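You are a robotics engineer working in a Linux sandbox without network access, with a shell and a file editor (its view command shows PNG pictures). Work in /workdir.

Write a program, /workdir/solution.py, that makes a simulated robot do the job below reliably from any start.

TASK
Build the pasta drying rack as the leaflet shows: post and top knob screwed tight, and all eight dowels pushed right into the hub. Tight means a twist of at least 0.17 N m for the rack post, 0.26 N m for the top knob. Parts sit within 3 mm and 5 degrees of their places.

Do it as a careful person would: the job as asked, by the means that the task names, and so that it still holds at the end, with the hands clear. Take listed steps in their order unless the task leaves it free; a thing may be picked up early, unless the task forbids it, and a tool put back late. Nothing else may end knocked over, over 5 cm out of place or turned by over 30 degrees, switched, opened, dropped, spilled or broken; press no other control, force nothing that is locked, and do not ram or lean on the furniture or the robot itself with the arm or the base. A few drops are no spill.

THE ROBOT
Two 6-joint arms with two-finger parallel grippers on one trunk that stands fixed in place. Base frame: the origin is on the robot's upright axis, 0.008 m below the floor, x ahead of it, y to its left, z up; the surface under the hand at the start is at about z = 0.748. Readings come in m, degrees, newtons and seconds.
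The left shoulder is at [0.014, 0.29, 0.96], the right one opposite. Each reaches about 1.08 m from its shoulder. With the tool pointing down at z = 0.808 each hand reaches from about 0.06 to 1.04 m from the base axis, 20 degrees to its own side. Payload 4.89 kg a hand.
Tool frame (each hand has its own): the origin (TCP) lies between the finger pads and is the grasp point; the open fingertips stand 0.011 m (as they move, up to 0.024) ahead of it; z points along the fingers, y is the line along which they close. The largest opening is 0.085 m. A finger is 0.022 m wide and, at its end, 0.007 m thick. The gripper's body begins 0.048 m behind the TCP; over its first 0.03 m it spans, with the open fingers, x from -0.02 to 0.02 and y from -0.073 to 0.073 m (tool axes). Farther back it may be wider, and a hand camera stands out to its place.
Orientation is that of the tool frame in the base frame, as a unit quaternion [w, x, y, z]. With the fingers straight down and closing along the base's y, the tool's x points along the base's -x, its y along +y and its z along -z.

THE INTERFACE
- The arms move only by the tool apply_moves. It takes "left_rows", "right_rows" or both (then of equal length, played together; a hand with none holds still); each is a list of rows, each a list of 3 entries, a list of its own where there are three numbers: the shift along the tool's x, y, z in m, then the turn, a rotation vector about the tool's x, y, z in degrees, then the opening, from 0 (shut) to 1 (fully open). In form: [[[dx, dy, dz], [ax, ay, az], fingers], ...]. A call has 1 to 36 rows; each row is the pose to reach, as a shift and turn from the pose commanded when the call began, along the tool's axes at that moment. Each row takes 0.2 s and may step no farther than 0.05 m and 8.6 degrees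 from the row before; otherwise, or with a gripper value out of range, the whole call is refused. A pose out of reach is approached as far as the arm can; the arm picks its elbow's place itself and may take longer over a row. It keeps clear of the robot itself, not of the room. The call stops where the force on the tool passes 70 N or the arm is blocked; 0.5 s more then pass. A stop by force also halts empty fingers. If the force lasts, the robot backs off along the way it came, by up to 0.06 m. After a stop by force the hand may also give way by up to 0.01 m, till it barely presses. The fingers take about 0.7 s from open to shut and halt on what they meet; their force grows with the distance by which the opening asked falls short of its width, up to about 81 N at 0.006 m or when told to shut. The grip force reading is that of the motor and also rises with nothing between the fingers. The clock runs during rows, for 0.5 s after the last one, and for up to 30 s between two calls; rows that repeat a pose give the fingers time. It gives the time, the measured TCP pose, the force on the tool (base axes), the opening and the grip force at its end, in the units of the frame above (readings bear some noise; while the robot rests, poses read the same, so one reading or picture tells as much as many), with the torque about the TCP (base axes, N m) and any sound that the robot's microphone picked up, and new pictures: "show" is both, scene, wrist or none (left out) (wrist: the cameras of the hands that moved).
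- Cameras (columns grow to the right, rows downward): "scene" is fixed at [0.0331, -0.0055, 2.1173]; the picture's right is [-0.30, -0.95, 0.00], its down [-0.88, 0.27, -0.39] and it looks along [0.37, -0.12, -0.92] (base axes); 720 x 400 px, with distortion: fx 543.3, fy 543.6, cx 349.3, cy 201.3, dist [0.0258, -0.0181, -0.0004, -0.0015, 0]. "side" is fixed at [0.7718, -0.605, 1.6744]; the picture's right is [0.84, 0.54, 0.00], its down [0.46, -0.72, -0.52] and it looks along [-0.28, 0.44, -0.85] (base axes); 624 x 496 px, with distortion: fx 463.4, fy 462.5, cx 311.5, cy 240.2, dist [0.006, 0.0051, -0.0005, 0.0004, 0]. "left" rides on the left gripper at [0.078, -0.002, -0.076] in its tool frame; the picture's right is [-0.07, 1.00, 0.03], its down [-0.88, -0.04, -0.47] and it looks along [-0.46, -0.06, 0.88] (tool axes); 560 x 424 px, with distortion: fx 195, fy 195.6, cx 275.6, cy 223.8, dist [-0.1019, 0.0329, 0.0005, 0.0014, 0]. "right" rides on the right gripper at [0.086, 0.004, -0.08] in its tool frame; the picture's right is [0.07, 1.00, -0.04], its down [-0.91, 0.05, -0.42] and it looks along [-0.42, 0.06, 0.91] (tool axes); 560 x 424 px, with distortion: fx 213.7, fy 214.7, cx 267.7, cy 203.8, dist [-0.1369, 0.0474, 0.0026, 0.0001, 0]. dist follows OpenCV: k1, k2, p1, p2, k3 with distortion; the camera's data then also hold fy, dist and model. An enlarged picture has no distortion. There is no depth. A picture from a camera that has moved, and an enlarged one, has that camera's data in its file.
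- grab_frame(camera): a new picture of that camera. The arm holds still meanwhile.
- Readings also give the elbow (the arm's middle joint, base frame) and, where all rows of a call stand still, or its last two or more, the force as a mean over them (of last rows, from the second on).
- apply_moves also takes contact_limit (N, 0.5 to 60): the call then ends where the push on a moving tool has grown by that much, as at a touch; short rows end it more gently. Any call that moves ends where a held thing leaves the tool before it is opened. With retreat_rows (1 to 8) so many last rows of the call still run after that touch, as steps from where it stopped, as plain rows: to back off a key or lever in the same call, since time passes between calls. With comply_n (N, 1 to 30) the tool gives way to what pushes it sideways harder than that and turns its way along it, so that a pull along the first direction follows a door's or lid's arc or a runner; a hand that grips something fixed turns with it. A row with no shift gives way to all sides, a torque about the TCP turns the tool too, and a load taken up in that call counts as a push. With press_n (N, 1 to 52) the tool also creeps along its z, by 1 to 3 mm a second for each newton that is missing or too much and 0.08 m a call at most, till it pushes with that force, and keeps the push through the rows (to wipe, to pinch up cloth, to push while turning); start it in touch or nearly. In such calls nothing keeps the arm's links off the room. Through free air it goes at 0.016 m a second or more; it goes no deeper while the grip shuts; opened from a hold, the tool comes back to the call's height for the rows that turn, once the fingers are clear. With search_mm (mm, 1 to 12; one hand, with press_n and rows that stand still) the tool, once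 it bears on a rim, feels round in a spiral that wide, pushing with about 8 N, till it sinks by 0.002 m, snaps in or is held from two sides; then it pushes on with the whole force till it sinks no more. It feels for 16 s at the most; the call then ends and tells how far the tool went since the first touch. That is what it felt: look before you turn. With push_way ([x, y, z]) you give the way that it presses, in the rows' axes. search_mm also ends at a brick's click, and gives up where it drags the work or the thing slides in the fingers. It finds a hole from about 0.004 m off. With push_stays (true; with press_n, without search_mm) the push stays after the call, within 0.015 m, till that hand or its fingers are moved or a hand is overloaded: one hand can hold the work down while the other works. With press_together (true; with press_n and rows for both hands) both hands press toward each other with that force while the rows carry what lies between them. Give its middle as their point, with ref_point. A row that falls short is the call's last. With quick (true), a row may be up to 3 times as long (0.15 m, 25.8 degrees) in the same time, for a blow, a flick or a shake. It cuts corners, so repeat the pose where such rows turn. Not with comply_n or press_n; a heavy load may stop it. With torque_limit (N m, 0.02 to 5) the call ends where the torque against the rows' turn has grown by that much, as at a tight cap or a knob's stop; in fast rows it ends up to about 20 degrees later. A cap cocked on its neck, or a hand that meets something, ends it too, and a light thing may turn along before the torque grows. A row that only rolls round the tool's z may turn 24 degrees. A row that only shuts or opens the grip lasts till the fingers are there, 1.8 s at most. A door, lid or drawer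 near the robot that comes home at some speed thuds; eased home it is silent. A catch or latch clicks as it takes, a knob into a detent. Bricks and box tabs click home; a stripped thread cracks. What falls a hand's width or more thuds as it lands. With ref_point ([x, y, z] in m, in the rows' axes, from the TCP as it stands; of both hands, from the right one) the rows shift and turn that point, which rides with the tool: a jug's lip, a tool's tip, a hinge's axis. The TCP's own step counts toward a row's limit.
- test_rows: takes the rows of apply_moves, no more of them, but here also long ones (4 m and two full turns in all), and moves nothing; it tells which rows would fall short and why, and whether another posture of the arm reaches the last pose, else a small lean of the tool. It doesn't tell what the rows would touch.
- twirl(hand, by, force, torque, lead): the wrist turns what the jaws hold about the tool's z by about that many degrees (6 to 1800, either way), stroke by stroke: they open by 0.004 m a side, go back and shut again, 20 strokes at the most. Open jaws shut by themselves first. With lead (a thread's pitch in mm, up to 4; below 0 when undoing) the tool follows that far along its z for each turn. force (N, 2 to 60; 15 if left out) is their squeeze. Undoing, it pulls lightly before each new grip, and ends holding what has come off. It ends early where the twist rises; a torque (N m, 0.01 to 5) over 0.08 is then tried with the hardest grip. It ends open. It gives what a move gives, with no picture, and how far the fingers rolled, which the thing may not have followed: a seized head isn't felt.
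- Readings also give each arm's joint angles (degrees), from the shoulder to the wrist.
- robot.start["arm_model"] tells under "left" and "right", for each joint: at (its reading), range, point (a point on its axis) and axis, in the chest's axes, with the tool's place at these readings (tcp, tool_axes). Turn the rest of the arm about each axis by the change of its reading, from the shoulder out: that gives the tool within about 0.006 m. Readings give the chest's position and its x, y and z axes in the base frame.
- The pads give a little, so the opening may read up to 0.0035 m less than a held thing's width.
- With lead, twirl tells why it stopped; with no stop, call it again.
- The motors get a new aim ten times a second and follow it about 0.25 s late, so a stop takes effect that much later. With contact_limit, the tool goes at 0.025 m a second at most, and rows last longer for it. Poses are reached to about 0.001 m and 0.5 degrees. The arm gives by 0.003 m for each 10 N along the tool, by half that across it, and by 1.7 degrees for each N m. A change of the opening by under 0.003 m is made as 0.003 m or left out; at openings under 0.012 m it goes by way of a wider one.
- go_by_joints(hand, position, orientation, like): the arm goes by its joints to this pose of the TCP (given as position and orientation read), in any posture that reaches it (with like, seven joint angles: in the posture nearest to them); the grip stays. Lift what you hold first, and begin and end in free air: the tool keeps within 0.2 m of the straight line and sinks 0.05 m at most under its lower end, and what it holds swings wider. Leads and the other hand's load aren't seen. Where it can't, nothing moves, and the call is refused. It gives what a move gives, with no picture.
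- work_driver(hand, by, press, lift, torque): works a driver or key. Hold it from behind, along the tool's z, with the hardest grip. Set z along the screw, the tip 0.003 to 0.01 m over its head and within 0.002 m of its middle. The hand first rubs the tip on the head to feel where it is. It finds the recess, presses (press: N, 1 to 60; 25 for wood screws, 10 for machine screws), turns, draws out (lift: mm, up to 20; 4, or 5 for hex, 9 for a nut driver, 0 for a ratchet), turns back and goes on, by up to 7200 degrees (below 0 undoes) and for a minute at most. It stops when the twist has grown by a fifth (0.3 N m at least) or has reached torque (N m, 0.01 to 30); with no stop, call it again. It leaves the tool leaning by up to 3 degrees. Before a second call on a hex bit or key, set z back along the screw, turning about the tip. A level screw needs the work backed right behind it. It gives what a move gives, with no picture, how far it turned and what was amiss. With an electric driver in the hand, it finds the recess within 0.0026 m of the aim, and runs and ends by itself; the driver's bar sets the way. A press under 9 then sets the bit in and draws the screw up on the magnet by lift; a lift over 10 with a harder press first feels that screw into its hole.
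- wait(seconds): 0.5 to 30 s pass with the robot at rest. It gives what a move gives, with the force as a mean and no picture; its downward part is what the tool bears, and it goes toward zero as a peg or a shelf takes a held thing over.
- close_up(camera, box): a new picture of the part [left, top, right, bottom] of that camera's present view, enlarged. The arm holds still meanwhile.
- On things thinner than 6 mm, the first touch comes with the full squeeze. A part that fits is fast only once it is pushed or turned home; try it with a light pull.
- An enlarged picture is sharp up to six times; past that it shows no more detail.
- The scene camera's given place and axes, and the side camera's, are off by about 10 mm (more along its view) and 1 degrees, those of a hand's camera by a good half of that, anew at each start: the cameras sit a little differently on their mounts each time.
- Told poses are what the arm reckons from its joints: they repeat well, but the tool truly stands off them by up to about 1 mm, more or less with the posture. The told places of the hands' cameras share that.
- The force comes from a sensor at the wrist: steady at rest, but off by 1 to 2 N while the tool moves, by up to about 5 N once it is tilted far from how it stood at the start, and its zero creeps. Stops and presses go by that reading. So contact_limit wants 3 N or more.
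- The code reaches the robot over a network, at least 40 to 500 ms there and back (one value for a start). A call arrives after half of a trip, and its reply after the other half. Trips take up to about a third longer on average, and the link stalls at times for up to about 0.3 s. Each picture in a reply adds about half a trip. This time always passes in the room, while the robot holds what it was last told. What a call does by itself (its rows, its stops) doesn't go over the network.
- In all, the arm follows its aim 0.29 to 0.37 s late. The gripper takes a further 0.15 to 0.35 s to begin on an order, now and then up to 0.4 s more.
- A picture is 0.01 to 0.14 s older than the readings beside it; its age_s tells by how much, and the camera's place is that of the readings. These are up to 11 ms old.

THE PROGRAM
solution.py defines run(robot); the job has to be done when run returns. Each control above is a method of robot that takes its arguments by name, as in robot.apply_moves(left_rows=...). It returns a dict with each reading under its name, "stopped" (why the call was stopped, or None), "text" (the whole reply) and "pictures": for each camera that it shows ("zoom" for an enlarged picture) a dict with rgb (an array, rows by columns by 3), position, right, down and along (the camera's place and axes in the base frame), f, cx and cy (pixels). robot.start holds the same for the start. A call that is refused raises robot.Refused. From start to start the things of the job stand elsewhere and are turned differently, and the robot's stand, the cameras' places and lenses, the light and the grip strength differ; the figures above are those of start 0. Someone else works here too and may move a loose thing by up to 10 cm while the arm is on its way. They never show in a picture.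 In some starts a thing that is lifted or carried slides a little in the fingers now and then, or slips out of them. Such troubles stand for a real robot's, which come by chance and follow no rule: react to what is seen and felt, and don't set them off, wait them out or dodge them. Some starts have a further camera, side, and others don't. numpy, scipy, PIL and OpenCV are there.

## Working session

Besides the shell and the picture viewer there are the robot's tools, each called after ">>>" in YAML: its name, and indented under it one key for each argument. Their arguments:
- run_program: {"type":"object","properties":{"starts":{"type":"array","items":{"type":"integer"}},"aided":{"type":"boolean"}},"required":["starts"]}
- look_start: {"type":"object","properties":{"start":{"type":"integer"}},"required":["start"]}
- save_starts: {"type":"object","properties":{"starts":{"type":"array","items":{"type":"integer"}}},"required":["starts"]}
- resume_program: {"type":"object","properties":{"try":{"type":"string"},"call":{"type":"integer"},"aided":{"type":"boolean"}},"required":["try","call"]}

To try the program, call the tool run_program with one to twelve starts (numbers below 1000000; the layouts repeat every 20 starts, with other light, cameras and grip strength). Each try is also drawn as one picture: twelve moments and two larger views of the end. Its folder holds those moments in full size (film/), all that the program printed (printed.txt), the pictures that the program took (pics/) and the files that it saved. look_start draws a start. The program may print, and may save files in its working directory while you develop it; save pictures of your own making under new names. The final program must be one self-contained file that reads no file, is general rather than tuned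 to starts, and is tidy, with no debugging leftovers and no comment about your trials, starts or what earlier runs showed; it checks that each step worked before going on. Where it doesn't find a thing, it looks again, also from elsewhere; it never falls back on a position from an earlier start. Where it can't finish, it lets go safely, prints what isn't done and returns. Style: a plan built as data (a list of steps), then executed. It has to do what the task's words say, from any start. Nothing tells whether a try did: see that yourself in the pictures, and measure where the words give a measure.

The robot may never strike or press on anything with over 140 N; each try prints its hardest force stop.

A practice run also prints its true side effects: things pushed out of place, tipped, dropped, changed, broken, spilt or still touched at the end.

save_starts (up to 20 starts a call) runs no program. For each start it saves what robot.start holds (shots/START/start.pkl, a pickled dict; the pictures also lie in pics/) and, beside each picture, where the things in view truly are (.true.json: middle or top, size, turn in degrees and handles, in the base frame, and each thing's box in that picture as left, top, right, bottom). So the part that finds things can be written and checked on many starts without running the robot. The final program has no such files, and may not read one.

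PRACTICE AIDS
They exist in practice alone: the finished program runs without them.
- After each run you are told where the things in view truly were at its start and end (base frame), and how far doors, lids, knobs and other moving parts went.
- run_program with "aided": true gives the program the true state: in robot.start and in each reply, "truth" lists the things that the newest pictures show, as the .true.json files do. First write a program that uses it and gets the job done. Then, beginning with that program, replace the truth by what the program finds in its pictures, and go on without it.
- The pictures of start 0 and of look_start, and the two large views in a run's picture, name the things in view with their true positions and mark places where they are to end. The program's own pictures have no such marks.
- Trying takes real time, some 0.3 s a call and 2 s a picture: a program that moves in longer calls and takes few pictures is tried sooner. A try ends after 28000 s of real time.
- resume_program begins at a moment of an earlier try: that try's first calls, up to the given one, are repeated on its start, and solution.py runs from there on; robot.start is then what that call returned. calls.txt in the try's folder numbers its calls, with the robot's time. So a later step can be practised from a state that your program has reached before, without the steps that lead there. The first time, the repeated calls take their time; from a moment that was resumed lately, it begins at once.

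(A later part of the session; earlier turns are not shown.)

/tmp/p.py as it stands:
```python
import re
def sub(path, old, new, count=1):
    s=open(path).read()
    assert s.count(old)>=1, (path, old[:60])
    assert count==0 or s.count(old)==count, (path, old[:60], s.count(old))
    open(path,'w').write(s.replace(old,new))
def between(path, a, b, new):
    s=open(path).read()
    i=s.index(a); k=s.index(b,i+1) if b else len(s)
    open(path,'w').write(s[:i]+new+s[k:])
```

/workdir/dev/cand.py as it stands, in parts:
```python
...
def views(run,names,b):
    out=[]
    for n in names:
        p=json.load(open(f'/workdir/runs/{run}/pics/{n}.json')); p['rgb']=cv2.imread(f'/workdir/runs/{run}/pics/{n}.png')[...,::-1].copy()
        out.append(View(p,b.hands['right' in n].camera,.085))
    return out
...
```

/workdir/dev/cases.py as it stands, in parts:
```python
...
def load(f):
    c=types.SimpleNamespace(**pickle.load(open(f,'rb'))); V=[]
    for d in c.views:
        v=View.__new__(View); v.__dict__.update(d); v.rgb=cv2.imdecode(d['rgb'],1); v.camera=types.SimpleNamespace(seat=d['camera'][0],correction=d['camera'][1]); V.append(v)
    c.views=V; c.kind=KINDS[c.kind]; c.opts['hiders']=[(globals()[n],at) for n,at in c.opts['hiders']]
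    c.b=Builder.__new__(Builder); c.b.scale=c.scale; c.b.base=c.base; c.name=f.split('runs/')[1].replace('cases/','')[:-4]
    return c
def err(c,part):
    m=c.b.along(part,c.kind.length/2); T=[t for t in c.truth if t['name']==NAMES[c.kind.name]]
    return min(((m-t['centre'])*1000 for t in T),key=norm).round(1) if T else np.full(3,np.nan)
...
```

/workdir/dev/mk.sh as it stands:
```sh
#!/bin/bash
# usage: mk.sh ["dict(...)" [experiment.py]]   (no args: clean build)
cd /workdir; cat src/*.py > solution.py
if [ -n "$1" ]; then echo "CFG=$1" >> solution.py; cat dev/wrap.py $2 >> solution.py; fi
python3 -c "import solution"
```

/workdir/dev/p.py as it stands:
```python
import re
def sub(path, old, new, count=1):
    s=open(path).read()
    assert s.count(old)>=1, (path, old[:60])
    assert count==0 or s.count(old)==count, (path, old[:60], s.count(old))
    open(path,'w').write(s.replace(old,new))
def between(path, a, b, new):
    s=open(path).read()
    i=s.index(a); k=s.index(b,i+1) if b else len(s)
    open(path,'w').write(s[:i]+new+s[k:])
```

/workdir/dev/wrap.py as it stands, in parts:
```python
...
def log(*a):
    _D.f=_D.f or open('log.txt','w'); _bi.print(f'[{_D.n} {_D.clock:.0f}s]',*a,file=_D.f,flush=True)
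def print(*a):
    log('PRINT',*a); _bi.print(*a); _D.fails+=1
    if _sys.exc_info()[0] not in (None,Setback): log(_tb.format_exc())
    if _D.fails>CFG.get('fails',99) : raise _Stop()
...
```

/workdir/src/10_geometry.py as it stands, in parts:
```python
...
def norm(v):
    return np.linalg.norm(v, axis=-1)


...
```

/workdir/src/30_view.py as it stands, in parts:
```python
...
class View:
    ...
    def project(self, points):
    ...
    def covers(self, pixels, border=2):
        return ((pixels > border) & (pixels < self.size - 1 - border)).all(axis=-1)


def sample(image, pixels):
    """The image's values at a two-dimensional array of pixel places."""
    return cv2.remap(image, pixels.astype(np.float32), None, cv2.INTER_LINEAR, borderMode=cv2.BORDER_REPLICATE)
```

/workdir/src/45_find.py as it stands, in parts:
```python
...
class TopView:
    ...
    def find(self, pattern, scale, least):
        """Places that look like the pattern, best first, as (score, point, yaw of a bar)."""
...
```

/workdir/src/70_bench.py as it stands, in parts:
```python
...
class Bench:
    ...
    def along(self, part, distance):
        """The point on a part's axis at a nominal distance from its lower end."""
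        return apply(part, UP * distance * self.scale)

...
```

```bash
cd /workdir && cat src/70_bench.py
```

```text
# ---------------------------------------------------------------- looking at the work and fetching parts

@dataclass(frozen=True, eq=False)
class Kind:
    """A kind of part."""

    name: str
    shape: list
    pattern: Pattern
    length: float
    radius: float
    waist: float = 0.0      # its width where it is held
    held_at: float = 0.0    # how far along its axis that is
    tilts: tuple = ()       # leans of the fingers on it, best first
    girth: float = 0.0      # its width at the middle, if it can be upset
    lies: tuple = ()        # how it usually lies, as (height of its underside, lean of its axis)
    odd_lies: tuple = ()    # how else it may lie after a fall
    headroom: float = 0.055  # how far a hand has to rise from the fitted part to be clear of the rack

    @property
    def rod(self):
        return self.pattern.length > 0


TOP_TILTS = (0, 10, 20, 28, 36)
LEAST_TILT, MOST_TILT = -50, 36     # how far the fingers can lean just above the table
VIEW_SLACK = [0.0003] * 3 + [0.5] * 3
FALLEN = ((0, 90), (0.002, 82), (0.012, 90), (0.03, 90), (0.002, 74))
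FOOT_KIND = Kind("foot", FOOT, Pattern((0, 1, 0.3, 0), (1, 0, 0.7, 0.7), 0.085), FOOT_TOP, 0.085)
POST_KIND = Kind("post", POST, Pattern((0, 0.2, 1, 0.1), (1, 0.3, 0, 0.9), 0.015, POST_SHOULDER), POST_LENGTH, 0.015,
                 waist=0.03, held_at=0.09, tilts=(-35, -27, -43), lies=((0.018, 90),), odd_lies=FALLEN, headroom=0.09)
HUB_KIND = Kind("hub", HUB, Pattern((0, 0, 0.7, 1), (1, 0.7, 0.2, 0), 0.038), HUB_HEIGHT, 0.039,
                waist=0.036, held_at=0.0335, tilts=TOP_TILTS, girth=2 * HUB_FACE, lies=((0, 0), (0, 180)),
                odd_lies=((0.015, 0), (0.015, 180), (0, 147), (0, 90)))
DOWEL_KIND = Kind("dowel", DOWEL, Pattern((0, 0.3, 1, 0), (1, 0.6, 0, 1), 0.006, DOWEL_LENGTH), DOWEL_LENGTH, 0.006,
                  waist=0.012, held_at=0.1, tilts=(25, 15, 33, 5), lies=((0.018, 90),), odd_lies=FALLEN)
KNOB_KIND = Kind("knob", KNOB, Pattern((0, 0.2, 1, 0.5), (1, 0.6, 0, 0.4), 0.018), KNOB_HEIGHT, 0.018,
                 waist=0.036, held_at=0.0235, tilts=TOP_TILTS, girth=0.036, lies=((0, 180), (0, 0)),
                 odd_lies=((0.015, 180), (0.015, 0), (0, 90)))
PARTS = {HUB_KIND: 1, POST_KIND: 1, DOWEL_KIND: 8, KNOB_KIND: 1}


@dataclass
class Find:
    """A loose part as it was seen: its pose, the close views of it, and the ground around it."""

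    kind: Kind
    part: np.ndarray
    views: list = field(default_factory=list)
    top: TopView = None

    @property
    def upset(self):
        return not self.kind.rod and axis_of(self.part)[2] < 0.98

    @property
    def spread(self):
        """How far its pose may be off. A part that needed a second view may lie in any way."""
        if self.kind.rod:
            return [0.005, 0.005, 0.005, 4, 2 if len(self.views) < 2 else 6, 0.01]
        return [0.005, 0.005, 0.0007, 0.2, 0.2, 10] if len(self.views) < 2 else [0.008] * 3 + [10] * 3


class Grasp(NamedTuple):
    cost: float
    hand: Hand
    part: np.ndarray
    tool: np.ndarray
    width: float


@dataclass
class Load:
    """A part in a hand: its pose in the tool's frame, where it was taken from, and whether it is in the rack yet."""

    kind: Kind
    in_hand: np.ndarray
    source: np.ndarray
    width: float
    scale: float
    engaged: bool = False

    @property
    def balls(self):
        return part_balls(self.kind, self.in_hand, self.scale)


def part_balls(kind, part, scale):
    length, radius = kind.length * scale, kind.radius * scale
    inset = min(radius, length / 2)
    return balls_along(*apply(part, [UP * inset, UP * (length - inset)]), radius, 1 + int(length / 0.03))


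def pinch(point, depth, yaw, tilt, width):
    """The tool pose that has point between its pads and its fingertips' lowest corner depth below it."""
    inset = (depth - 0.011 * abs(np.sin(np.radians(tilt)))) / np.cos(np.radians(tilt))
    axes = leaning(yaw, tilt)
    return pose(point - axes[:, 2] * (fingertip_reach(width) - inset), axes)


class Bench:
    """Knows where the things on the table are, and picks parts up."""

    def __init__(self, robot):
        self.rig = Rig(robot)
        self.hands, self.pilot = self.rig.hands, Pilot(self.rig)
        self.scale, self.base = 1.0, None
        self.wanted = dict(PARTS)
        self.spots, self.duds = {}, []
        self.overviews = 0

    @property
    def table(self):
        return TABLE_GUESS if self.base is None else self.base[2]

    def scaled(self, frame, extra=0.0):
        return frame @ np.diag([self.scale + extra] * 3 + [1])

    def along(self, part, distance):
        """The point on a part's axis at a nominal distance from its lower end."""
        return apply(part, UP * distance * self.scale)

    def extent(self, kind, part):
        return apply(self.scaled(part), np.vstack([solid.corners for solid in kind.shape]))

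    def rack_hiders(self):
        """Blocks round whatever stands on the foot."""
        return [(BLOCK, block(ball[:3] - UP * ball[3], ball[:3] + UP * ball[3], ball[3], ball[3]))
                for ball in self.pilot.rack]

    def refine(self, views, kind, guess, spread, reach, leeway, about=None, hiders=()):
        """The part's pose that best fits the views, and how well.

        spread is given in the axes of about. Each further view may disagree a little with the first.
        """
        about = pose(self.along(guess, kind.length / 2), guess[:3, :3]) if about is None else about
        local = inverse(about) @ guess

        def placed(number, values):
            return self.scaled(about @ nudge(values) @ local @ nudge(values[6 * number:] * bool(number)))

        sights = [Sight(view, kind.shape, functools.partial(placed, number),
                        gripper_hiders(view.tool, view.opening) + list(hiders)) for number, view in enumerate(views)]
        try:
            values, support = fit(sights, [*spread, *VIEW_SLACK * (len(views) - 1)], reach, leeway)
        except Setback:
            return guess, 0.0
        return about @ nudge(values) @ local, support

    def best_fit(self, views, kind, guesses, spread, reach, enough=0.9, margin=0.02, **options):
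        """Refines guess after guess until one fits well enough. A rod is also tried slid along, or end for end."""
        def search(best, guesses, reach, leeway, enough):
            for guess in guesses:
                if best[1] > enough:
                    break
                result = self.refine(views, kind, guess, spread, reach, leeway, **options)
                best = result if result[1] > best[1] + margin else best
            return best

        best = search((guesses[0], 0.0), guesses[:1], reach, 0.0007, enough)
        best = search(best, guesses, reach, 0.0025, enough)
        if kind.rod and best[1] > 0.35:
            near, far = ([pose(UP * step * n) for n in sorted(range(-6, 7), key=abs)] for step in (0.004, 0.007))
            best = search(best, best[0] @ near, 0.003, 0.0012, 0.98 - margin)
            starts = [guesses[0], best[0]]
            if kind is POST_KIND:
                starts.append(best[0] @ nudge([0, 0, POST_SHOULDER * self.scale, 180, 0, 0]))
                best = search(best, starts[-1] @ near, 0.003, 0.0012, 0.98 - margin)
            best = search(best, [start @ slide for slide in far for start in starts], 0.005, 0.0012, 0.82)
            best = search(best, best[0] @ near, 0.003, 0.0012, 0.82)
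        return best

    def sight_load(self, hand, witnesses=(), hiders=()):
        """Measures how the carried part sits in the fingers, in the hand's own view and in those of witnesses."""
        load, kind, tool = hand.load, hand.load.kind, hand.now
        slid = pose(UP * 0.022 * load.engaged)
        points = np.vstack([*(self.extent(kind, tool @ load.in_hand @ by) for by in (np.eye(4), slid)), place(tool)])
        views = [hand.close_up(points[points[:, 2] < place(tool)[2] + 0.02]), *witnesses]
        about = tool @ pose([0, 0, 0.012])
        hiders = [*hiders, *gripper_hiders(tool, hand.width) * bool(witnesses)]
        spread = [0.006, 0.0005, 0.006, 0.3, 6, 0.3] if kind.rod else [0.004, 0.0005, 0.004, 0.7, 3, 0.7]
        guesses = [turned(tool @ load.in_hand, tool[:3, 1] * pitch, place(about))
                   for pitch in (0, -6, 6, -13, 13, -21, 21)]
        if kind is HUB_KIND:
            guesses = [guess @ nudge([0, 0, 0, 0, 0, spin]) for guess in guesses for spin in (0, -15, 15)]
            guesses = [self.best_fit(views, kind, guesses, [0.004] * 3 + [3, 3, 10], 0.012, 0.8)[0]]
        part, support = self.best_fit(views, kind, guesses, spread, 0.012, 0.85, 0.06, about=about, hiders=hiders)
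        if support < 0.5:
            raise Setback(f"the {kind.name} cannot be made out in the fingers")
        load.in_hand = inverse(tool) @ part
        return part

    def rest(self, *hands):
        for hand in hands:
            self.pilot.travel(hand, hand.rest)

    # -- the whole table

    def overview(self):
        """Pictures of the table from above, from other places each time. Both hands end at rest."""
        views = [] if self.overviews else [View(hand.camera.wide, hand.camera, hand.width) for hand in self.hands]
        for hand in sorted(self.hands, key=lambda hand: -hand.flank * place(hand.now)[1]):
            hand.opening = FULL_OPENING
            self.rest(hand)
            views.append(hand.picture())
        x, y, yaw = ((0.62, 0.2, -25), (0.5, 0.1, 0), (0.66, 0.36, -70), (0.62, 0.12, 50))[self.overviews % 4]
        self.overviews += 1
        for hand in self.hands:
            self.pilot.travel(hand, pose([x, y * hand.flank, 1.19], leaning(yaw * hand.flank)))
            views.append(hand.picture())
            self.rest(hand)
        return views

    def find_foot(self, views):
        """Finds the foot roughly. A place that was measured closely is kept unless the foot has left it."""
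        top = TopView(views, [0.7, 0, self.table + FOOT_TOP], (0.45, 0.7), 0.004)
        scales = (0.94, 1.0, 1.07) if self.base is None else (self.scale,)
        found = [spot for scale in scales for spot in top.find(FOOT_KIND.pattern, scale, 0.25)]
        if not found:
            raise Setback("the foot is not in view")
        base = max(found, key=lambda spot: spot[0])[1] - UP * FOOT_TOP
        if self.base is None or norm(base - self.base) > 0.012:
            self.base = base

    def candidates(self, kind, tops, others):
        """Places on the table that look like a part, best first, as (point, yaw).

        Places that used to be bare are favoured; those under the balls others, which cover other parts, are not.
        """
        room, found = self.pilot.room, []
        ring = np.array([[heading(yaw) * 0.7 * kind.radius for yaw in range(0, 360, 30)]])
        for top in tops if kind.rod else tops[:1]:
            for score, point, yaw in top.find(kind.pattern, self.scale, 0.2):
                score += 0.25 * (room.top.share((1, 0, 0, 0), point + ring[0]) > 0.9)
                score -= 0.25 * sum(kind is other and norm(level(point - at)) < 0.02 for other, at in self.duds)
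                score -= 0 if kind.rod else 0.4 * top.seen_through(point + ring).mean()
                score -= 0.25 * (overhung(point, others) or room.blocks(point))
                if room.beyond_edges(point).max() < 0:
                    found.append((score, point, yaw))
        return [spot[1:] for spot in sorted(found, key=lambda spot: -spot[0])]

    def find_parts(self, views):
        """Notes where the loose parts seem to be, and returns balls that cover them."""
        tops = [TopView(views, [0.68, 0, self.table + height], (0.5, 0.9), 0.002, self.rack_hiders())
                for height in (0.024, 0.008)]
        taken = np.empty((0, 4))
        for kind, count in self.wanted.items():
            self.spots[kind], first = [], len(taken)
            for point, yaw in self.candidates(kind, tops, taken) if count else []:
                if len(self.spots[kind]) < count and not overhung(point, taken[first:]):
                    self.spots[kind].append((point, yaw))
                    half = heading(yaw) * self.scale * (kind.length - kind.pattern.length / 2) * kind.rod
                    taken = np.vstack([taken, balls_along(point - half, point + half, kind.radius + 0.005, 31)])
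        return taken

    def map_room(self, views):
        """Finds the loose parts, and maps everything else on the table as an obstacle."""
        self.pilot.room = Room(views, self.table)
        self.pilot.room.map_obstacles(np.vstack([[*self.base, 0.08 * self.scale], self.find_parts(views)]))
        self.pilot.floor = self.table + 0.025

    def calibrate(self, hand):
        """Finds the hand camera's true seat, the foot's place and the parts' scale from five views of the foot."""
        target = self.base + UP * FOOT_TOP
        self.rest(self.rig.other(hand))

        def aimed(distance, roll, least):
            options = [(tilt, pose(target, leaning(hand.outward(target) + aside, tilt) @ rotation(UP * (roll + aside)))
                        @ pose(-UP * distance), abs(aside) + 2 * tilt)
                       for tilt in range(least, 60, 5) for aside in (0, -25, 25)]
            return min(options, key=lambda option: self.pilot.strain(hand, [option[1]]) + 0.005 * option[2])[:2]

        steepest = max(aimed(0.12, roll, 5)[0] for roll in (-80, 80))
        close, wide = [], []
        for distance, roll, least in ((0.3, -80, 5), (0.12, -80, 5), (0.12, -50, min(steepest + 27, 50)),
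                                      (0.12, 80, 5), (0.3, 80, 5)):
            self.pilot.travel(hand, aimed(distance, roll, least)[1])
            close.append(hand.close_up([target + 0.105 * heading(yaw) for yaw in range(0, 360, 30)]))
            if distance > 0.2:
                wide.append(hand.picture())

        def match(scale):
            def seen_from(view):
                return lambda values: (view.eye @ inverse(view.eye @ nudge(values))
                                       @ pose(self.base + values[6:9], np.eye(3) * (scale + values[9])))

            sights = [Sight(view, FOOT, seen_from(view), gripper_hiders(view.tool, view.opening)) for view in close]
            return *fit(sights, [0.006] * 3 + [0.7] * 3 + [0.02] * 3 + [0.05], 0.035), scale

        values, support, scale = max(map(match, (0.95, 1.0, 1.05)), key=lambda result: result[1])
        if support < 0.7:
            raise Setback("the views of the foot do not agree")
        hand.camera.correction, hand.camera.calibrated = nudge(values), True
        self.base, self.scale = self.base + values[6:9], scale + values[9]
        return wide

    # -- one loose part

    def floors_at(self, point):
        """The heights on which something at this place may lie: the table's, and perhaps the foot's."""
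        over_foot = norm(level(point - self.base)) < (FOOT_KIND.radius + 0.012) * self.scale
        return [self.table] + [self.table + FOOT_TOP * self.scale] * int(over_foot)

    def lying_poses(self, kind, eye, point, yaw, lies):
        """The poses that a part has if it shows at point from eye and lies in one of these ways."""
        middle, poses = UP * (kind.pattern.length or kind.length) * self.scale / 2, []
        for floor, (raised, lean) in itertools.product(self.floors_at(point), lies):
            turns = (0, 180) if kind.rod else range(0, 360, 30) if lean % 180 else (0,)
            for turn, spin in itertools.product(turns, (0, 15, 30) if kind is HUB_KIND else (0,)):
                axes = rotation(UP * (yaw + turn)) @ rotation([0, lean, 0]) @ rotation(UP * spin)
                part = pose(-axes @ middle, axes)
                height = floor + raised * self.scale - self.extent(kind, part)[:, 2].min()
                poses.append(shifted(part, eye + (point - eye) * (eye[2] - height) / (eye[2] - point[2])))
        return poses

    def hover(self, kind, hands, point, unlike=None):
        """Brings the best of the hands to look down on a part, if possible from another side than unlike."""
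        options, rack = [], self.pilot.rack
        asides, tilts = (0, -35, 35, -70, 70), (0, 15, 30)
        heights = (0.34, 0.42) if kind is POST_KIND else (0.24, 0.32, 0.42)
        for hand, aside, tilt, height in itertools.product(hands, asides, tilts, heights):
            axes = leaning(hand.outward(point) + aside, tilt)
            eye = point + axes @ unit(np.array([0.25, 0, -1])) * height
            tool = pose(eye - axes @ place(hand.camera.seat), axes)
            cost = 0.001 * abs(aside) + 0.01 * tilt + 2 * height + 0.3 * norm(point - hand.arm.base)
            cost += ramp((cdist(np.linspace(point, eye, 30), rack[:, :3]) - rack[:, 3]).min(initial=1), 0.03, 0)
            cost += 0 if unlike is None else 2 * ramp(norm(swing(unit(eye - point), unit(unlike - point))), 30, 0)
            options.append((cost + self.pilot.strain(hand, [tool]), hand, tool))
        _, hand, tool = cheapest(options)
        self.rest(*(other for other in hands if other is not hand))
        hand.opening = FULL_OPENING
        self.pilot.travel(hand, tool)
        return hand

    def locate(self, kind, hands, spot=0):
        """Looks closely for a part at or near a place where one was seen."""
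        if not self.spots[kind]:
            raise Setback(f"no loose {kind.name} is in view")
        point, old_yaw = self.spots[kind][spot]
        point = level(point) + UP * (self.table + 0.024)
        hand = self.hover(kind, hands, point)
        wide = hand.picture()
        eye, top = place(wide.eye), TopView([wide], point, 0.17 + kind.length / 2, 0.002, self.rack_hiders())
        found = sorted(top.find(kind.pattern, self.scale, 0.22), key=lambda spot: 2 * norm(spot[1] - point) - spot[0])
        for _, at, yaw in found[:3]:
            as_before = abs(wrap(yaw - old_yaw, 180)) < 15 and norm(at - point) < 0.015 + kind.length / 5
            in_one_view = 0.84 if as_before and self.overviews == 1 else 1
            in_two_views = 0.62 if not kind.rod else 0.72 if as_before else 0.84
            find, seen_from = Find(kind, None, [], top), None
            outline = np.vstack([self.extent(kind, guess) for guess in self.lying_poses(kind, eye, at, yaw, kind.lies)])
            for lies, least in ((kind.lies, in_one_view), (kind.lies + kind.odd_lies, in_two_views)):
                self.hover(kind, [hand], at, seen_from)
                find.views.append(hand.close_up(outline, 12 + 8 * len(find.views)))
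                find.part, support = self.best_fit(
                    find.views, kind, self.lying_poses(kind, eye, at, yaw, lies), find.spread, 0.007 * len(find.views),
                    0.93 if kind.rod else 0.82, hiders=self.rack_hiders())
                if support > least:
                    self.pilot.room.forget(part_balls(kind, find.part, self.scale))
                    return find
                seen_from = place(find.views[0].eye)
        self.duds.append((kind, point))
        raise Setback(f"the {kind.name} is not where it was seen")

    def hold_on(self, kind, part, yaw, tilt):
        """The tool pose that holds a part. For a rod, yaw is not used: the fingers lean toward its leading end."""
        point, depth = self.along(part, kind.held_at), 0.014
        if kind.rod:
            way = -axis_of(part) * np.sign(tilt)
            yaw, tilt, depth = bearing(way), tilt + np.degrees(np.arcsin(way[2])), 0.006 + kind.radius * 0.85
        elif kind is HUB_KIND:
            point = point + UP * 0.009 * np.sin(np.radians(tilt))
            depth = point[2] - self.along(part, 0.024)[2] - 0.0022
        return pinch(point, min(depth, self.height_of(point) - 0.001), yaw, tilt, kind.waist * self.scale)

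    def height_of(self, point):
        """How far a point in a part is above the table or the foot."""
        return min((point[2] - floor for floor in self.floors_at(point) if floor < point[2] - 0.003), default=0.005)

    def approaches(self, kind, hand, part, tilt):
        """The ways to take a part that leave it at the same tilt in the fingers, as (effort, part, tool)."""
        if not kind.rod:
            return [(0.0005 * abs(aside), part, self.hold_on(kind, part, hand.outward(place(part)) + aside, tilt))
                    for aside in range(-135, 136, 15)]
        ends = [part, part @ nudge([0, 0, kind.length * self.scale, 180, 0, 0])] if kind is DOWEL_KIND else [part]
        return [(0.02 * abs(lean), end, turned(shifted(self.hold_on(kind, end, 0, tilt), UP * 0.00012 * abs(lean)),
                                               axis_of(end) * lean, place(end)))
                for end in ends for lean in (0, -12, 12)
                if not lean or self.height_of(self.along(end, kind.held_at)) > 0.018]

    def grasp(self, find, hand, part, tool, width, effort):
        """Rates a way to take a part by the arm's posture and by what lies under the fingers and a low camera."""
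        cost = effort + 0.1 * norm(place(tool) - 0.2 * axis_of(tool) - hand.arm.base)
        cost += self.pilot.strain(hand, [tool, shifted(tool, UP * 0.07)]) if cost < np.inf else 0
        if find.top and cost < np.inf:
            cost += self.clutter_under(find.top, tool, width, find.kind.rod)
        return Grasp(cost, hand, part, tool, width)

    @staticmethod
    def clutter_under(top, tool, width, over_cradle=False):
        low = [[x, side * (width / 2 + out), 0.015]
               for x in (-0.01, 0.01) for out in (0.008, 0.018) for side in (1, -1)]
        low += [[0.1, y, z] for y in (-0.02, 0.02) for z in (-0.07, -0.1) if tool[2, 0] < -0.45]
        return 1 - top.share((1, 0.7, 0, over_cradle), apply(tool, low))

    def best_grasp(self, find, hands, onward):
        """The best way to take a part to the rack. onward rates what comes after."""
        kind, options = find.kind, []
        for hand, tilt in itertools.product(hands, kind.tilts):
            ways = self.approaches(kind, hand, find.part, tilt)
            later = onward(hand, inverse(ways[0][2]) @ ways[0][1]) + 0.006 * abs(tilt - kind.tilts[0])
            options += [self.grasp(find, hand, part, tool, kind.waist * self.scale, effort + later)
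                        for effort, part, tool in ways]
        return cheapest(options)

    def grasp_by_middle(self, find):
        """The best way to take a knob or a hub, however it lies, with the fingers closing across its axis."""
        kind, part, options = find.kind, find.part, []
        middle, width = self.along(part, kind.length / 2), kind.girth * self.scale
        across = np.array([part[:3, :3] @ heading(turn) for turn in range(0, 360, 45 if kind is HUB_KIND else 15)])
        across = across[np.abs(across[:, 2]) < np.abs(across[:, 2]).min() + 0.1]
        for hand, way, tilt in itertools.product(self.hands, across, (0, 20, -20, MOST_TILT, -36, LEAST_TILT)):
            yaw = bearing(way) - 90
            if kind is KNOB_KIND and abs(axis_of(part)[2]) < 0.9:
                yaw += wrap(bearing(axis_of(part)) - yaw, 180)
            tool = pose(middle, leaning(yaw, tilt)) @ pose(UP * (0.008 - fingertip_reach(width)))
            effort = 0.006 * abs(tilt) + 0.0005 * abs(wrap(yaw - hand.outward(middle)))
            effort += 2 * ramp(hand.flank * (self.base[1] - middle[1]), 0, 0.15)
            options.append(self.grasp(find, hand, part, tool, width, effort))
        return cheapest(options)

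    def reach_round(self, hand, tool, width):
        """Lowers the open fingers round a part, and tells whether they got there. If not, they part what they met."""
        for slack in (0.018, 0.004):
            hand.opening = width + slack
            hand.settle(shifted(tool, UP * 0.035), 0.012)
            if not hand.feel(tool, 0.004, 8):
                return True
            if place(hand.now)[2] < place(tool)[2] + 0.004:
                hand.move(shifted(hand.now, UP * 0.001))
                return True
        hand.glide(shifted(hand.aim, -UP * 0.001))
        hand.grip(width + 0.04)
        return False

    def take(self, find, grasp):
        """Picks a part up, after a last look at it. Returns the hand that has it."""
        kind, hand = find.kind, grasp.hand
        if grasp.cost > TOO_AWKWARD:
            raise Setback(f"there is no clear way to take the {kind.name}")
        if find.views[0].camera is not hand.camera:
            self.rest(self.rig.other(hand))
        hand.opening = FULL_OPENING
        self.pilot.travel(hand, shifted(grasp.tool, UP * 0.06))
        views = [hand.close_up(self.extent(kind, grasp.part))]
        views += [view for view in find.views if view.camera is hand.camera]
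        part, support = self.best_fit(views, kind, [grasp.part], find.spread, 0.005, hiders=self.rack_hiders())
        if support < 0.55:
            raise Setback(f"the {kind.name} has moved")
        middle = self.along(part, kind.length / 2)
        if kind.rod:
            tool = part @ inverse(grasp.part) @ grasp.tool
        else:
            tool = shifted(grasp.tool, middle - self.along(grasp.part, kind.length / 2))
        if not self.reach_round(hand, tool, grasp.width):
            raise Setback(f"the fingers met something beside the {kind.name}")
        hand.grip(0)
        if not -0.004 < hand.width - grasp.width < 0.004:
            raise Setback(f"the fingers did not close on the {kind.name}")
        in_hand = inverse(hand.now) @ part
        held = self.along(in_hand, kind.held_at)
        in_hand = turned(in_hand, swing(axis_of(in_hand), axis_of(in_hand) * [1, 0, 1]), held)
        hand.load = Load(kind, shifted(in_hand, [0, -held[1], 0]), part, hand.width, self.scale)
        del self.spots[kind][np.argmin([norm(point - middle) for point, _ in self.spots[kind]])]
        hand.move(shifted(hand.aim, UP * 0.07), 0.015)
        return hand

    def put_down(self, hand, at):
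        """Sets the carried part down on the table or its cradle."""
        tool = at @ inverse(hand.load.in_hand)
        self.pilot.travel(hand, shifted(tool, UP * 0.06))
        hand.feel(shifted(tool, -UP * 0.02), 0.003)
        self.let_go(hand)

    def let_go(self, hand, rise=0.06):
        """Opens the fingers and draws the hand up and away."""
        hand.load = None
        hand.grip(min(hand.width + 0.02, FULL_OPENING))
        self.draw_back(hand, rise)

    def draw_back(self, hand, rise):
        hand.play(line(hand.aim, self.raised(hand, rise), 0.02))

    @staticmethod
    def raised(hand, rise):
        """A pose above the hand's present one, drawn toward the shoulder if it would be out of reach."""
        inward = unit(level(hand.arm.base - place(hand.aim)))
        goals = [shifted(hand.aim, UP * rise + inward * back) for back in (0, 0.01, 0.02, 0.04)]
        return next((goal for goal in goals if hand.arm.solve(goal) is not None), goals[-1])
```

```bash
cd /workdir && cat dev/mont.py; cd runs/049_start153/fits && python3 /workdir/dev/mont.py 752_locate.jpg 754_locate.jpg 756_locate.jpg 760_locate.jpg 762_locate.jpg; cd /workdir; sed -n '393,397p' runs/049_start153/log.txt | cut -c1-200; ls runs/049_start153/pics | grep -E "^(75[0-3])"
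```

```text
import sys,cv2,numpy as np,glob
ims=[]
for a in sys.argv[1:]:
    for f in sorted(glob.glob(a)):
        I=cv2.imread(f)
        for im in (np.hsplit(I,2) if I.shape[1]>1000 else [I]):
            im=cv2.resize(im,(560,424)); cv2.putText(im,f.split('/')[-1],(3,415),0,.5,(255,255,255)); ims.append(im)
n=4 if len(ims)>6 else 2
while len(ims)%n: ims.append(ims[0]*0)
cv2.imwrite('/workdir/viz/a.png',np.vstack([np.hstack(ims[k:k+n]) for k in range(0,len(ims),n)]))
[829 1603s] rack left hub at [ 868  -32 1016] ax [0.001 0.003 1.   ] sup 0.84 err [ 0.7 -0.5  2. ] true yaw 100.0 tilt 0 yaw -124.5
[835 1614s] locate dowel at [ 839 -240  764] ax [ 0.933  0.36  -0.005] sup 0.94 err [-0.1  0.5 -0.7] true yaw -69.0 tilt 90 2
[835 1614s] grasp cost 0.49 right z [ 0.39  0.15 -0.91]
[843 1633s] fetched right w 0.0124 in_hand [-95.382   0.     60.934] [ 0.908  0.    -0.42 ]
[845 1636s] rack left hub at [ 868  -31 1016] ax [0.001 0.003 1.   ] sup 0.82 err [ 0.6 -0.4  2. ] true yaw 100.0 tilt 0 yaw -124.5
```

View /workdir/viz/a.png

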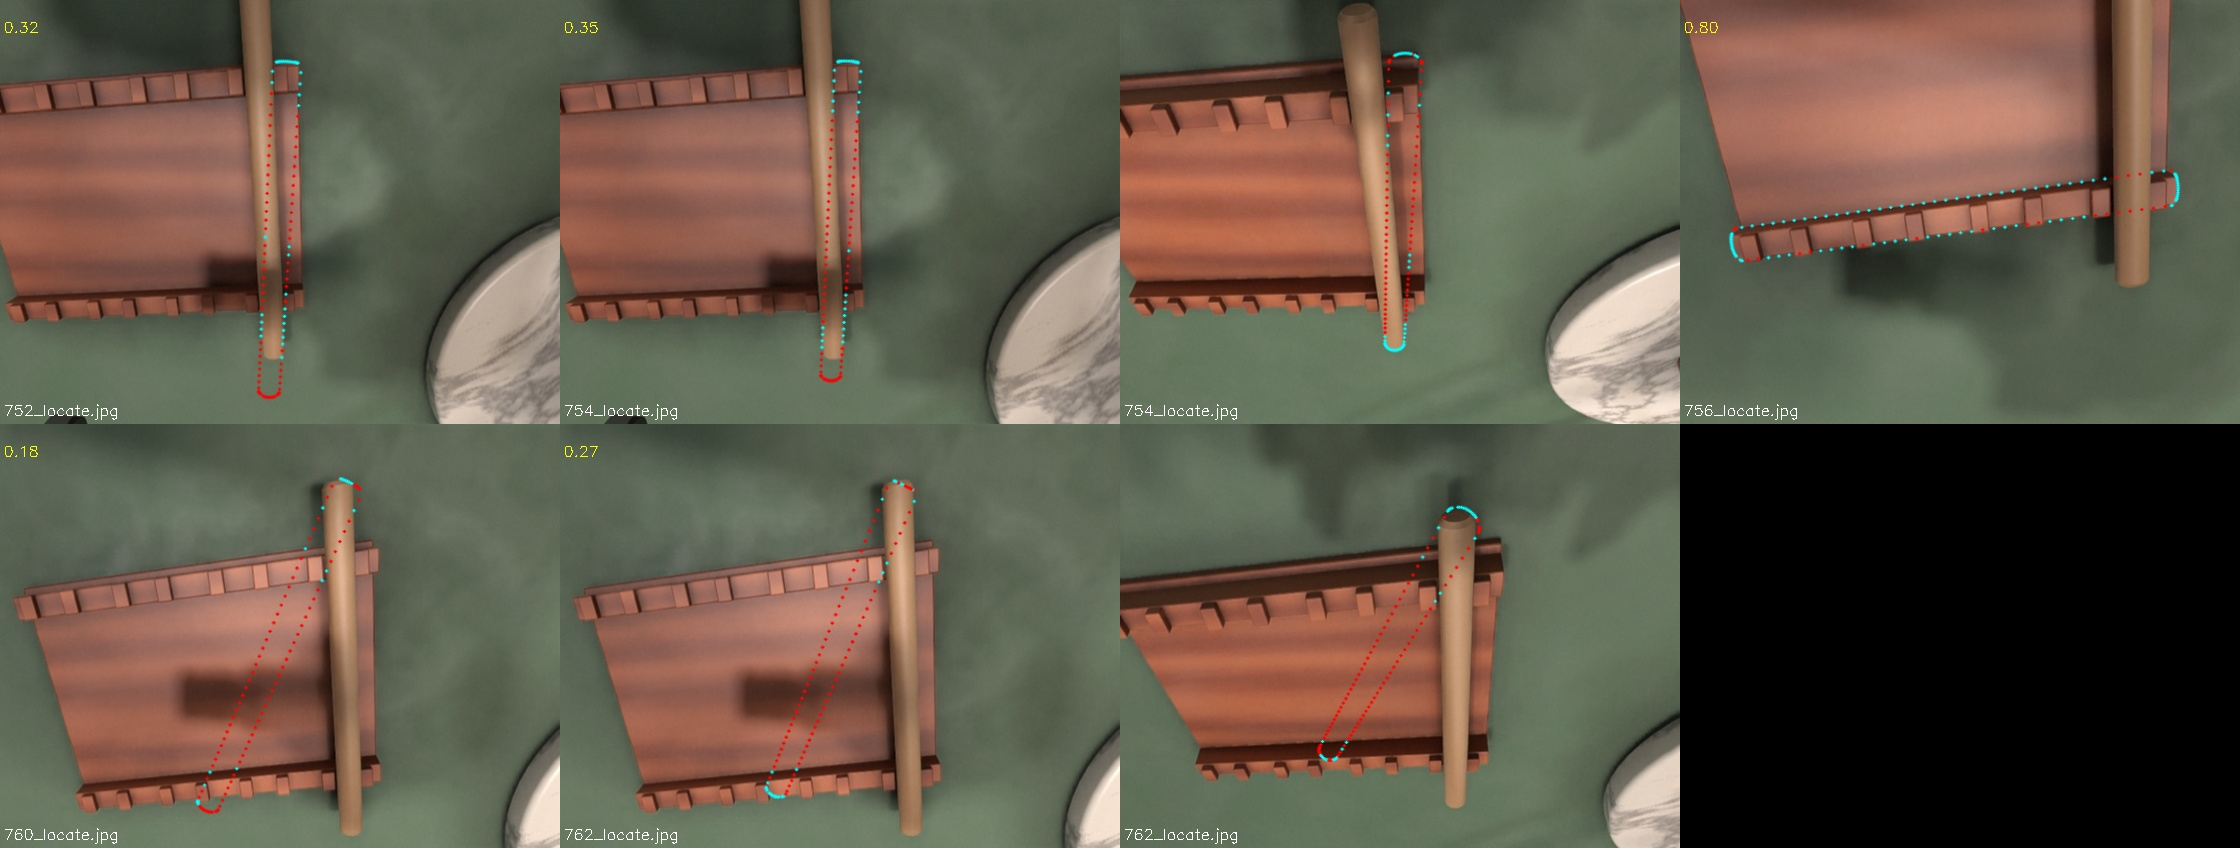

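```bash
cd /workdir && cat src/45_find.py; cat dev/cases.py; ls runs/049_start153/cases | grep -E "^07[5-6]|^079|^080|^083"; ls runs/049_start153/pics | sed -n '1,3p;100,112p'
```

```text
# ---------------------------------------------------------------- finding things on the table by their colours

GREEN = 0   # the first of the colour classes: table, marble, light wood, red wood


def ramp(values, low, high):
    return np.clip((values - low) / (high - low), 0, 1)


def level_grid(middle, half, cell):
    """Points on a level plane; the first index runs along x, the second along y."""
    x, y = (np.arange(-size, size, cell) for size in np.broadcast_to(half, 2))
    return np.stack(np.meshgrid(x, y, [0.0], indexing="ij"), axis=-1)[:, :, 0] + middle


def unhidden(view, hiders):
    """1 where the picture shows neither the own gripper nor one of the hiders."""
    mask = np.ones(view.rgb.shape[:2], np.float32)
    for shape, at in gripper_hiders(view.tool, view.opening) + list(hiders):
        for solid in shape:
            corners = apply(at, solid.corners)
            corners = corners[apply(inverse(view.eye), corners)[:, 2] > 0.005]
            if len(corners) > 2:
                cv2.fillConvexPoly(mask, cv2.convexHull(view.project(corners).astype(np.int32)), 0)
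    return cv2.erode(mask, np.ones((5, 5)))


def colour_classes(view, usable):
    """Each pixel's likeness to table, marble, light wood and red wood, judged against the table's colour."""
    red, green, blue = np.log(cv2.GaussianBlur(view.rgb.astype(np.float32), (0, 0), 0.8) + 8).transpose(2, 0, 1)
    tones = np.dstack([red - green, green - blue, green])
    pixels = view.project(level_grid([0.65, -0.05, TABLE_GUESS], (0.35, 0.6), 0.005))
    lying = sample(tones, pixels)[view.covers(pixels) & (sample(usable, pixels) > 0.5)]
    if len(lying) < 50:
        return np.zeros((*usable.shape, 4), np.float32)
    greenness = 0.4 * lying[:, 1] - lying[:, 0]
    table = np.median(lying[greenness > np.percentile(greenness, 88) - 0.07], axis=0)
    redder, yellower, lighter = (tones - table).transpose(2, 0, 1)
    warm = ramp(redder + 0.5 * yellower, 0.17, 0.3)
    foreign = ramp(redder - 0.4 * np.minimum(yellower, 0.05), 0.055, 0.105)
    blond = ramp(lighter - 2 * (redder - 0.33), -0.75, 0.1)
    return np.dstack([(1 - foreign) * ramp(lighter, -1.2, -0.9) * ramp(lighter, 0.65, 0.45),
                      np.maximum(foreign * ramp(lighter, -0.15, 0.1), ramp(lighter, 0.3, 0.5)) * (1 - warm),
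                      warm * blond, warm * (1 - blond)]).astype(np.float32)


def glassy(view, green):
    """Where thin lines on the table's colour betray a clear thing."""
    light = np.log(view.rgb.mean(axis=2, dtype=np.float32) + 8)
    lines = np.abs(cv2.GaussianBlur(light, (0, 0), 0.8) - ndimage.median_filter(light, 9)) > 0.033
    lines &= ndimage.binary_erosion(ndimage.binary_closing(green > 0.5, iterations=3), iterations=4)
    strokes = ndimage.label(lines, np.ones((3, 3)))[0]
    lines &= np.bincount(strokes.ravel())[strokes] >= 12
    return ndimage.binary_closing(ndimage.binary_dilation(lines, iterations=3), iterations=8)


@dataclass(frozen=True)
class Pattern:
    """How a thing looks from above: a disc or bar of some colours, with other colours around it."""

    colours: tuple
    around: tuple
    radius: float
    length: float = 0.0


class TopView:
    """The colour classes of some pictures, laid flat on one level plane."""

    def __init__(self, views, middle, half, cell, hiders=(), mind_glass=False):
        self.points, self.cell = level_grid(middle, half, cell), cell
        total, weight, self.greens = 0, 0, []
        for view in views:
            usable, pixels = unhidden(view, hiders), view.project(self.points)
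            steepness = unit(place(view.eye) - self.points)[..., 2]
            share = view.covers(pixels) * sample(usable, pixels) * ramp(steepness, 0.35, 1) ** 2
            classes = colour_classes(view, usable)
            self.greens.append((view, cv2.erode(classes[..., GREEN] * usable, np.ones((3, 3)))))
            if mind_glass:
                classes[glassy(view, classes[..., GREEN]), GREEN] = 0
            total = total + sample(classes, pixels) * share[..., None]
            weight = weight + share
        self.classes = (total / (weight + 1e-4)[..., None]).astype(np.float32)

    def share(self, colours, points):
        """How much of the given colours lies at the given places."""
        cells = (points - self.points[0, 0])[None, :, 1::-1] / self.cell
        return float((sample(self.classes, cells) @ np.array(colours)).mean())

    def seen_through(self, points):
        """For a two-dimensional array of places in the air: whether some picture shows bare table behind them."""
        return np.any([view.covers(view.project(points)) & (sample(green, view.project(points)) > 0.7)
                       for view, green in self.greens], axis=0)

    def find(self, pattern, scale, least):
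        """Places that look like the pattern, best first, as (score, point, yaw of a bar)."""
        radius, length = pattern.radius * scale, pattern.length * scale
        inner, outer = (self.classes @ np.float32(colours) for colours in (pattern.colours, pattern.around))
        size = np.ceil((length / 2 + radius + 0.015) / self.cell)
        offsets = level_grid([self.cell / 2, self.cell / 2, 0], (size + 0.5) * self.cell - 1e-9, self.cell)
        yaws = np.arange(0, 180, 3) if length else [0]

        def outside(points, yaw):
            if not length:
                return norm(points) - radius
            return np.maximum(np.abs(points @ heading(yaw)) - length / 2, np.abs(points @ heading(yaw + 90)) - radius)

        def mean_under(image, kernel):
            return cv2.filter2D(image, -1, np.float32(kernel / kernel.sum()), borderType=cv2.BORDER_CONSTANT)

        scores = []
        for yaw in yaws:
            gap = outside(offsets, yaw)
            border = ramp(gap, 0.001, 0.004) * ramp(gap, 0.014, 0.008)
            scores.append(mean_under(inner, ramp(gap, 0.0005, -0.002)) + mean_under(outer, border) - 1)
        best, best_yaw = np.max(scores, axis=0), np.argmax(scores, axis=0)
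        found = []
        while best.max() > least:
            cell = np.unravel_index(best.argmax(), best.shape)
            found.append((float(best[cell]), self.points[cell], yaws[best_yaw[cell]]))
            best[outside(self.points - self.points[cell], yaws[best_yaw[cell]]) < 0.008] = 0
        return found

# offline replay of recorded fits
from st import *
import types,time
NAMES={'foot':'marble foot','post':'rack post','hub':'rack hub','dowel':'drying dowel','knob':'top knob'}
def load(f):
    c=types.SimpleNamespace(**pickle.load(open(f,'rb'))); V=[]
    for d in c.views:
        v=View.__new__(View); v.__dict__.update(d); v.rgb=cv2.imdecode(d['rgb'],1); v.camera=types.SimpleNamespace(seat=d['camera'][0],correction=d['camera'][1]); V.append(v)
    c.views=V; c.kind=KINDS[c.kind]; c.opts['hiders']=[(globals()[n],at) for n,at in c.opts['hiders']]
    c.b=Builder.__new__(Builder); c.b.scale=c.scale; c.b.base=c.base; c.name=f.split('runs/')[1].replace('cases/','')[:-4]
    return c
def err(c,part):
    m=c.b.along(part,c.kind.length/2); T=[t for t in c.truth if t['name']==NAMES[c.kind.name]]
    return min(((m-t['centre'])*1000 for t in T),key=norm).round(1) if T else np.full(3,np.nan)
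import st as _st
_fit=_st.fit; LAST={}
def _f(sights,*a):
    r=_fit(sights,*a); LAST['s']=(sights,r[0]); return r
_st.fit=_f
def draw():
    sights,x=LAST['s']; ims=[]
    for q in sights:
        im=q.view.rgb.copy(); ok=(np.abs(q.misfit(x))<1+0.0003*q.density)&(q.trust>0.3)
        for p,o in zip(q.pixels_at(x),ok): cv2.circle(im,tuple(np.rint(p*16).astype(int).tolist()),16,(0,255,255) if o else (255,0,0),-1,cv2.LINE_AA,4)
        cv2.putText(im,'%.2f'%q.support(x),(3,32),0,.5,(255,255,0)); ims.append(cv2.resize(im,(560,424))[...,::-1])
    return np.hstack(ims)
0752_locate_dowel.pkl
0754_locate_dowel.pkl
0756_locate_dowel.pkl
0758_locate_dowel.pkl
0760_locate_dowel.pkl
0762_locate_dowel.pkl
0793_locate_dowel.pkl
0795_locate_dowel.pkl
0797_locate_dowel.pkl
0799_locate_dowel.pkl
0801_locate_dowel.pkl
0803_locate_dowel.pkl
0833_locate_dowel.pkl
0835_locate_dowel.pkl
0837_take_dowel.pkl
000_left.json
000_left.png
000_right.json
1089_zoom.png
1090_zoom.json
1090_zoom.png
1117_zoom.json
1117_zoom.png
1118_zoom.json
1118_zoom.png
1119_zoom.json
1119_zoom.png
1123_zoom.json
1123_zoom.png
1124_zoom.json
1124_zoom.png
```

```bash
cd /workdir && dev/mk.sh && cat dev/st.py | head; cat > dev/rough.py <<'E'
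from cases import *
import glob
rows=[]
for f in sorted(glob.glob('/workdir/runs/04[0-9]*/cases/*locate_dowel.pkl')+glob.glob('/workdir/runs/03[5-9]*/cases/*locate_dowel.pkl')):
    try: c=load(f)
    except Exception as e: continue
    part,sup=c.result
    if sup<0.5: continue
    v=c.views[0]; pts=np.array([c.b.along(part,t) for t in np.linspace(0.005,0.155,76)])
    px=v.project(pts); ok=v.covers(px)
    col=np.log(sample(cv2.GaussianBlur(v.rgb.astype(np.float32),(0,0),1.5),px[None])[0][ok]+8)
    d=np.abs(np.diff(col.mean(axis=1)))
    rows.append((norm(err(c,part)),sup,len(c.views),(d>0.06).mean(),np.median(col[:,0]-col[:,1]),c.name))
good=[r for r in rows if r[0]<5]; bad=[r for r in rows if not r[0]<5]
print(len(good),np.percentile([r[3] for r in good],[50,90,99,100]),np.percentile([r[1] for r in good if r[2]==2],[0,1,10,50]),np.percentile([r[4] for r in good],[0,50,100]))
for r in bad: print('%.0f %.2f %d rough %.2f red %.2f %s'%r)
E
cd dev && python3 rough.py
```

```text
# load a saved Builder state offline
import sys,glob,pickle; sys.path.insert(0,'/workdir/dev')
for f in sorted(glob.glob('/workdir/src/*.py')): exec(open(f).read())
np.set_printoptions(precision=3,suppress=True,linewidth=200)
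KINDS={k.name:k for k in(FOOT_KIND,POST_KIND,HUB_KIND,DOWEL_KIND,KNOB_KIND)}
def state(run,step,n=0):
    class U(pickle.Unpickler):
        def persistent_load(s,i): return {'kind':lambda:KINDS[i[1]],'robot':lambda:None,'class':lambda:globals()[i[1]],'field':lambda:None}[i[0]]()
    b=U(open(sorted(glob.glob(f'/workdir/runs/{run}/state/{step:02d}_*'))[n],'rb')).load()[2]; r=b.pilot.room
    r.field=np.float32(ndimage.distance_transform_edt(~(np.arange(0,.8,.01)<=r.heights[...,None]))*.01); return b
297 [0.    0.    0.067 0.093] [0.883 0.904 0.943 0.984] [0.079 0.235 0.366]
86 0.71 1 rough 0.56 red 0.38 043_start120/0253_locate_dowel
84 0.69 2 rough 0.56 red 0.38 043_start120/0255_locate_dowel
85 0.72 1 rough 0.52 red 0.38 043_start120/0326_locate_dowel
82 0.68 2 rough 0.60 red 0.38 043_start120/0328_locate_dowel
85 0.77 1 rough 0.47 red 0.38 043_start120/0428_locate_dowel
82 0.72 2 rough 0.56 red 0.38 043_start120/0430_locate_dowel
85 0.78 1 rough 0.51 red 0.38 043_start120/0676_locate_dowel
87 0.74 2 rough 0.52 red 0.38 043_start120/0678_locate_dowel
84 0.77 1 rough 0.55 red 0.38 043_start120/0730_locate_dowel
88 0.75 2 rough 0.49 red 0.38 043_start120/0732_locate_dowel
369 0.79 1 rough 0.41 red 0.33 043_start120/0812_locate_dowel
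369 0.66 2 rough 0.48 red 0.33 043_start120/0814_locate_dowel
84 0.79 1 rough 0.47 red 0.39 043_start120/0896_locate_dowel
85 0.75 2 rough 0.51 red 0.39 043_start120/0898_locate_dowel
85 0.77 1 rough 0.52 red 0.39 043_start120/0954_locate_dowel
86 0.77 2 rough 0.56 red 0.39 043_start120/0956_locate_dowel
85 0.80 1 rough 0.47 red 0.40 049_start153/0756_locate_dowel
93 0.68 2 rough 0.47 red 0.40 049_start153/0758_locate_dowel
84 0.80 1 rough 0.47 red 0.40 049_start153/0797_locate_dowel
93 0.66 2 rough 0.44 red 0.40 049_start153/0799_locate_dowel
```

```bash
cd /workdir && cat > dev/t.py <<'E'
from p import *
f='src/70_bench.py'
sub(f,'''        for _, at, yaw in found[:3]:
''','''        for _, at, yaw in found[:1] + [(0, point, old_yaw)] * kind.rod + found[1:3]:
''')
sub(f,'''                if support > least:
''','''                ends = self.along(find.part, 0.005), self.along(find.part, kind.pattern.length - 0.005)
                if support > least and (not kind.rod or smooth_between(find.views[0], *ends)):
''')
sub('src/45_find.py','''@dataclass(frozen=True)
class Pattern:''','''def smooth_between(view, start, end):
    """Whether a line runs over an even surface, such as a rod's, rather than over a cradle's notches."""
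    light = np.log(cv2.GaussianBlur(view.rgb.astype(np.float32), (0, 0), 1.5) + 8).mean(axis=2)
    pixels = view.project(np.linspace(start, end, 76)[None])
    jumps = np.abs(np.diff(sample(light, pixels)[view.covers(pixels)])) > 0.06
    return jumps.sum() < 0.25 * len(jumps)


@dataclass(frozen=True)
class Pattern:''')
E
python3 dev/t.py; cat > dev/rough.py <<'E'
from cases import *
import glob,collections
n=collections.Counter()
for f in sorted(glob.glob('/workdir/runs/04[0-9]*/cases/*locate_post.pkl')+glob.glob('/workdir/runs/04[39]*/cases/*locate_dowel.pkl')):
    c=load(f); part,sup=c.result
    if sup>0.6: n[c.kind.name,bool(norm(err(c,part))<6),bool(smooth_between(c.views[0],c.b.along(part,.005),c.b.along(part,c.kind.pattern.length-.005)))]+=1
print(n)
E
cd dev && python3 rough.py; cd ..; grep -n "calib\|PRINT" runs/049_start139/log.txt | head -5 | cut -c1-200; ls runs/049_start139/fits | head -5
```

```text
Counter({('dowel', True, True): 116, ('post', True, True): 37, ('dowel', False, False): 20, ('post', False, True): 4})
4:[22 47s] calibrated left [0.83  4.228 5.519] s 1.0543 foot at [650  13 763] ax [0. 0. 1.] sup 0.92 err [ 0.9 -0.5  1.7] true yaw 178.0 tilt 0
5:[35 70s] PRINT Trying to find the parts: the views of the foot do not agree
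8:[58 122s] calibrated right [-4.4    2.614  1.844] s 1.0555 foot at [650  12 761] ax [0. 0. 1.] sup 0.73 err [ 1.4 -0.6  0.1] true yaw 178.0 tilt 0
32:[128 280s] PRINT Trying to screw the post tight: row 1 steps farther than a row can; nothing moved
39:[147 324s] PRINT Trying to screw the post tight: row 1 steps farther than a row can; nothing moved
022_calibrate.jpg
035_calibrate.jpg
058_calibrate.jpg
061_locate.jpg
065_take.jpg
```

```bash
cd /workdir/runs/049_start139/fits && python3 /workdir/dev/mont.py 022_calibrate.jpg 035_calibrate.jpg 058_calibrate.jpg; cd /workdir; grep -h "calibrated" runs/04[0-9]*/log.txt | grep -o "sup [0-9.]*" | sort | uniq -c | head -12
```

```text
      1 sup 0.73
      1 sup 0.90
      1 sup 0.92
      1 sup 0.96
      2 sup 0.97
      7 sup 0.98
      8 sup 0.99
     47 sup 1.00
```

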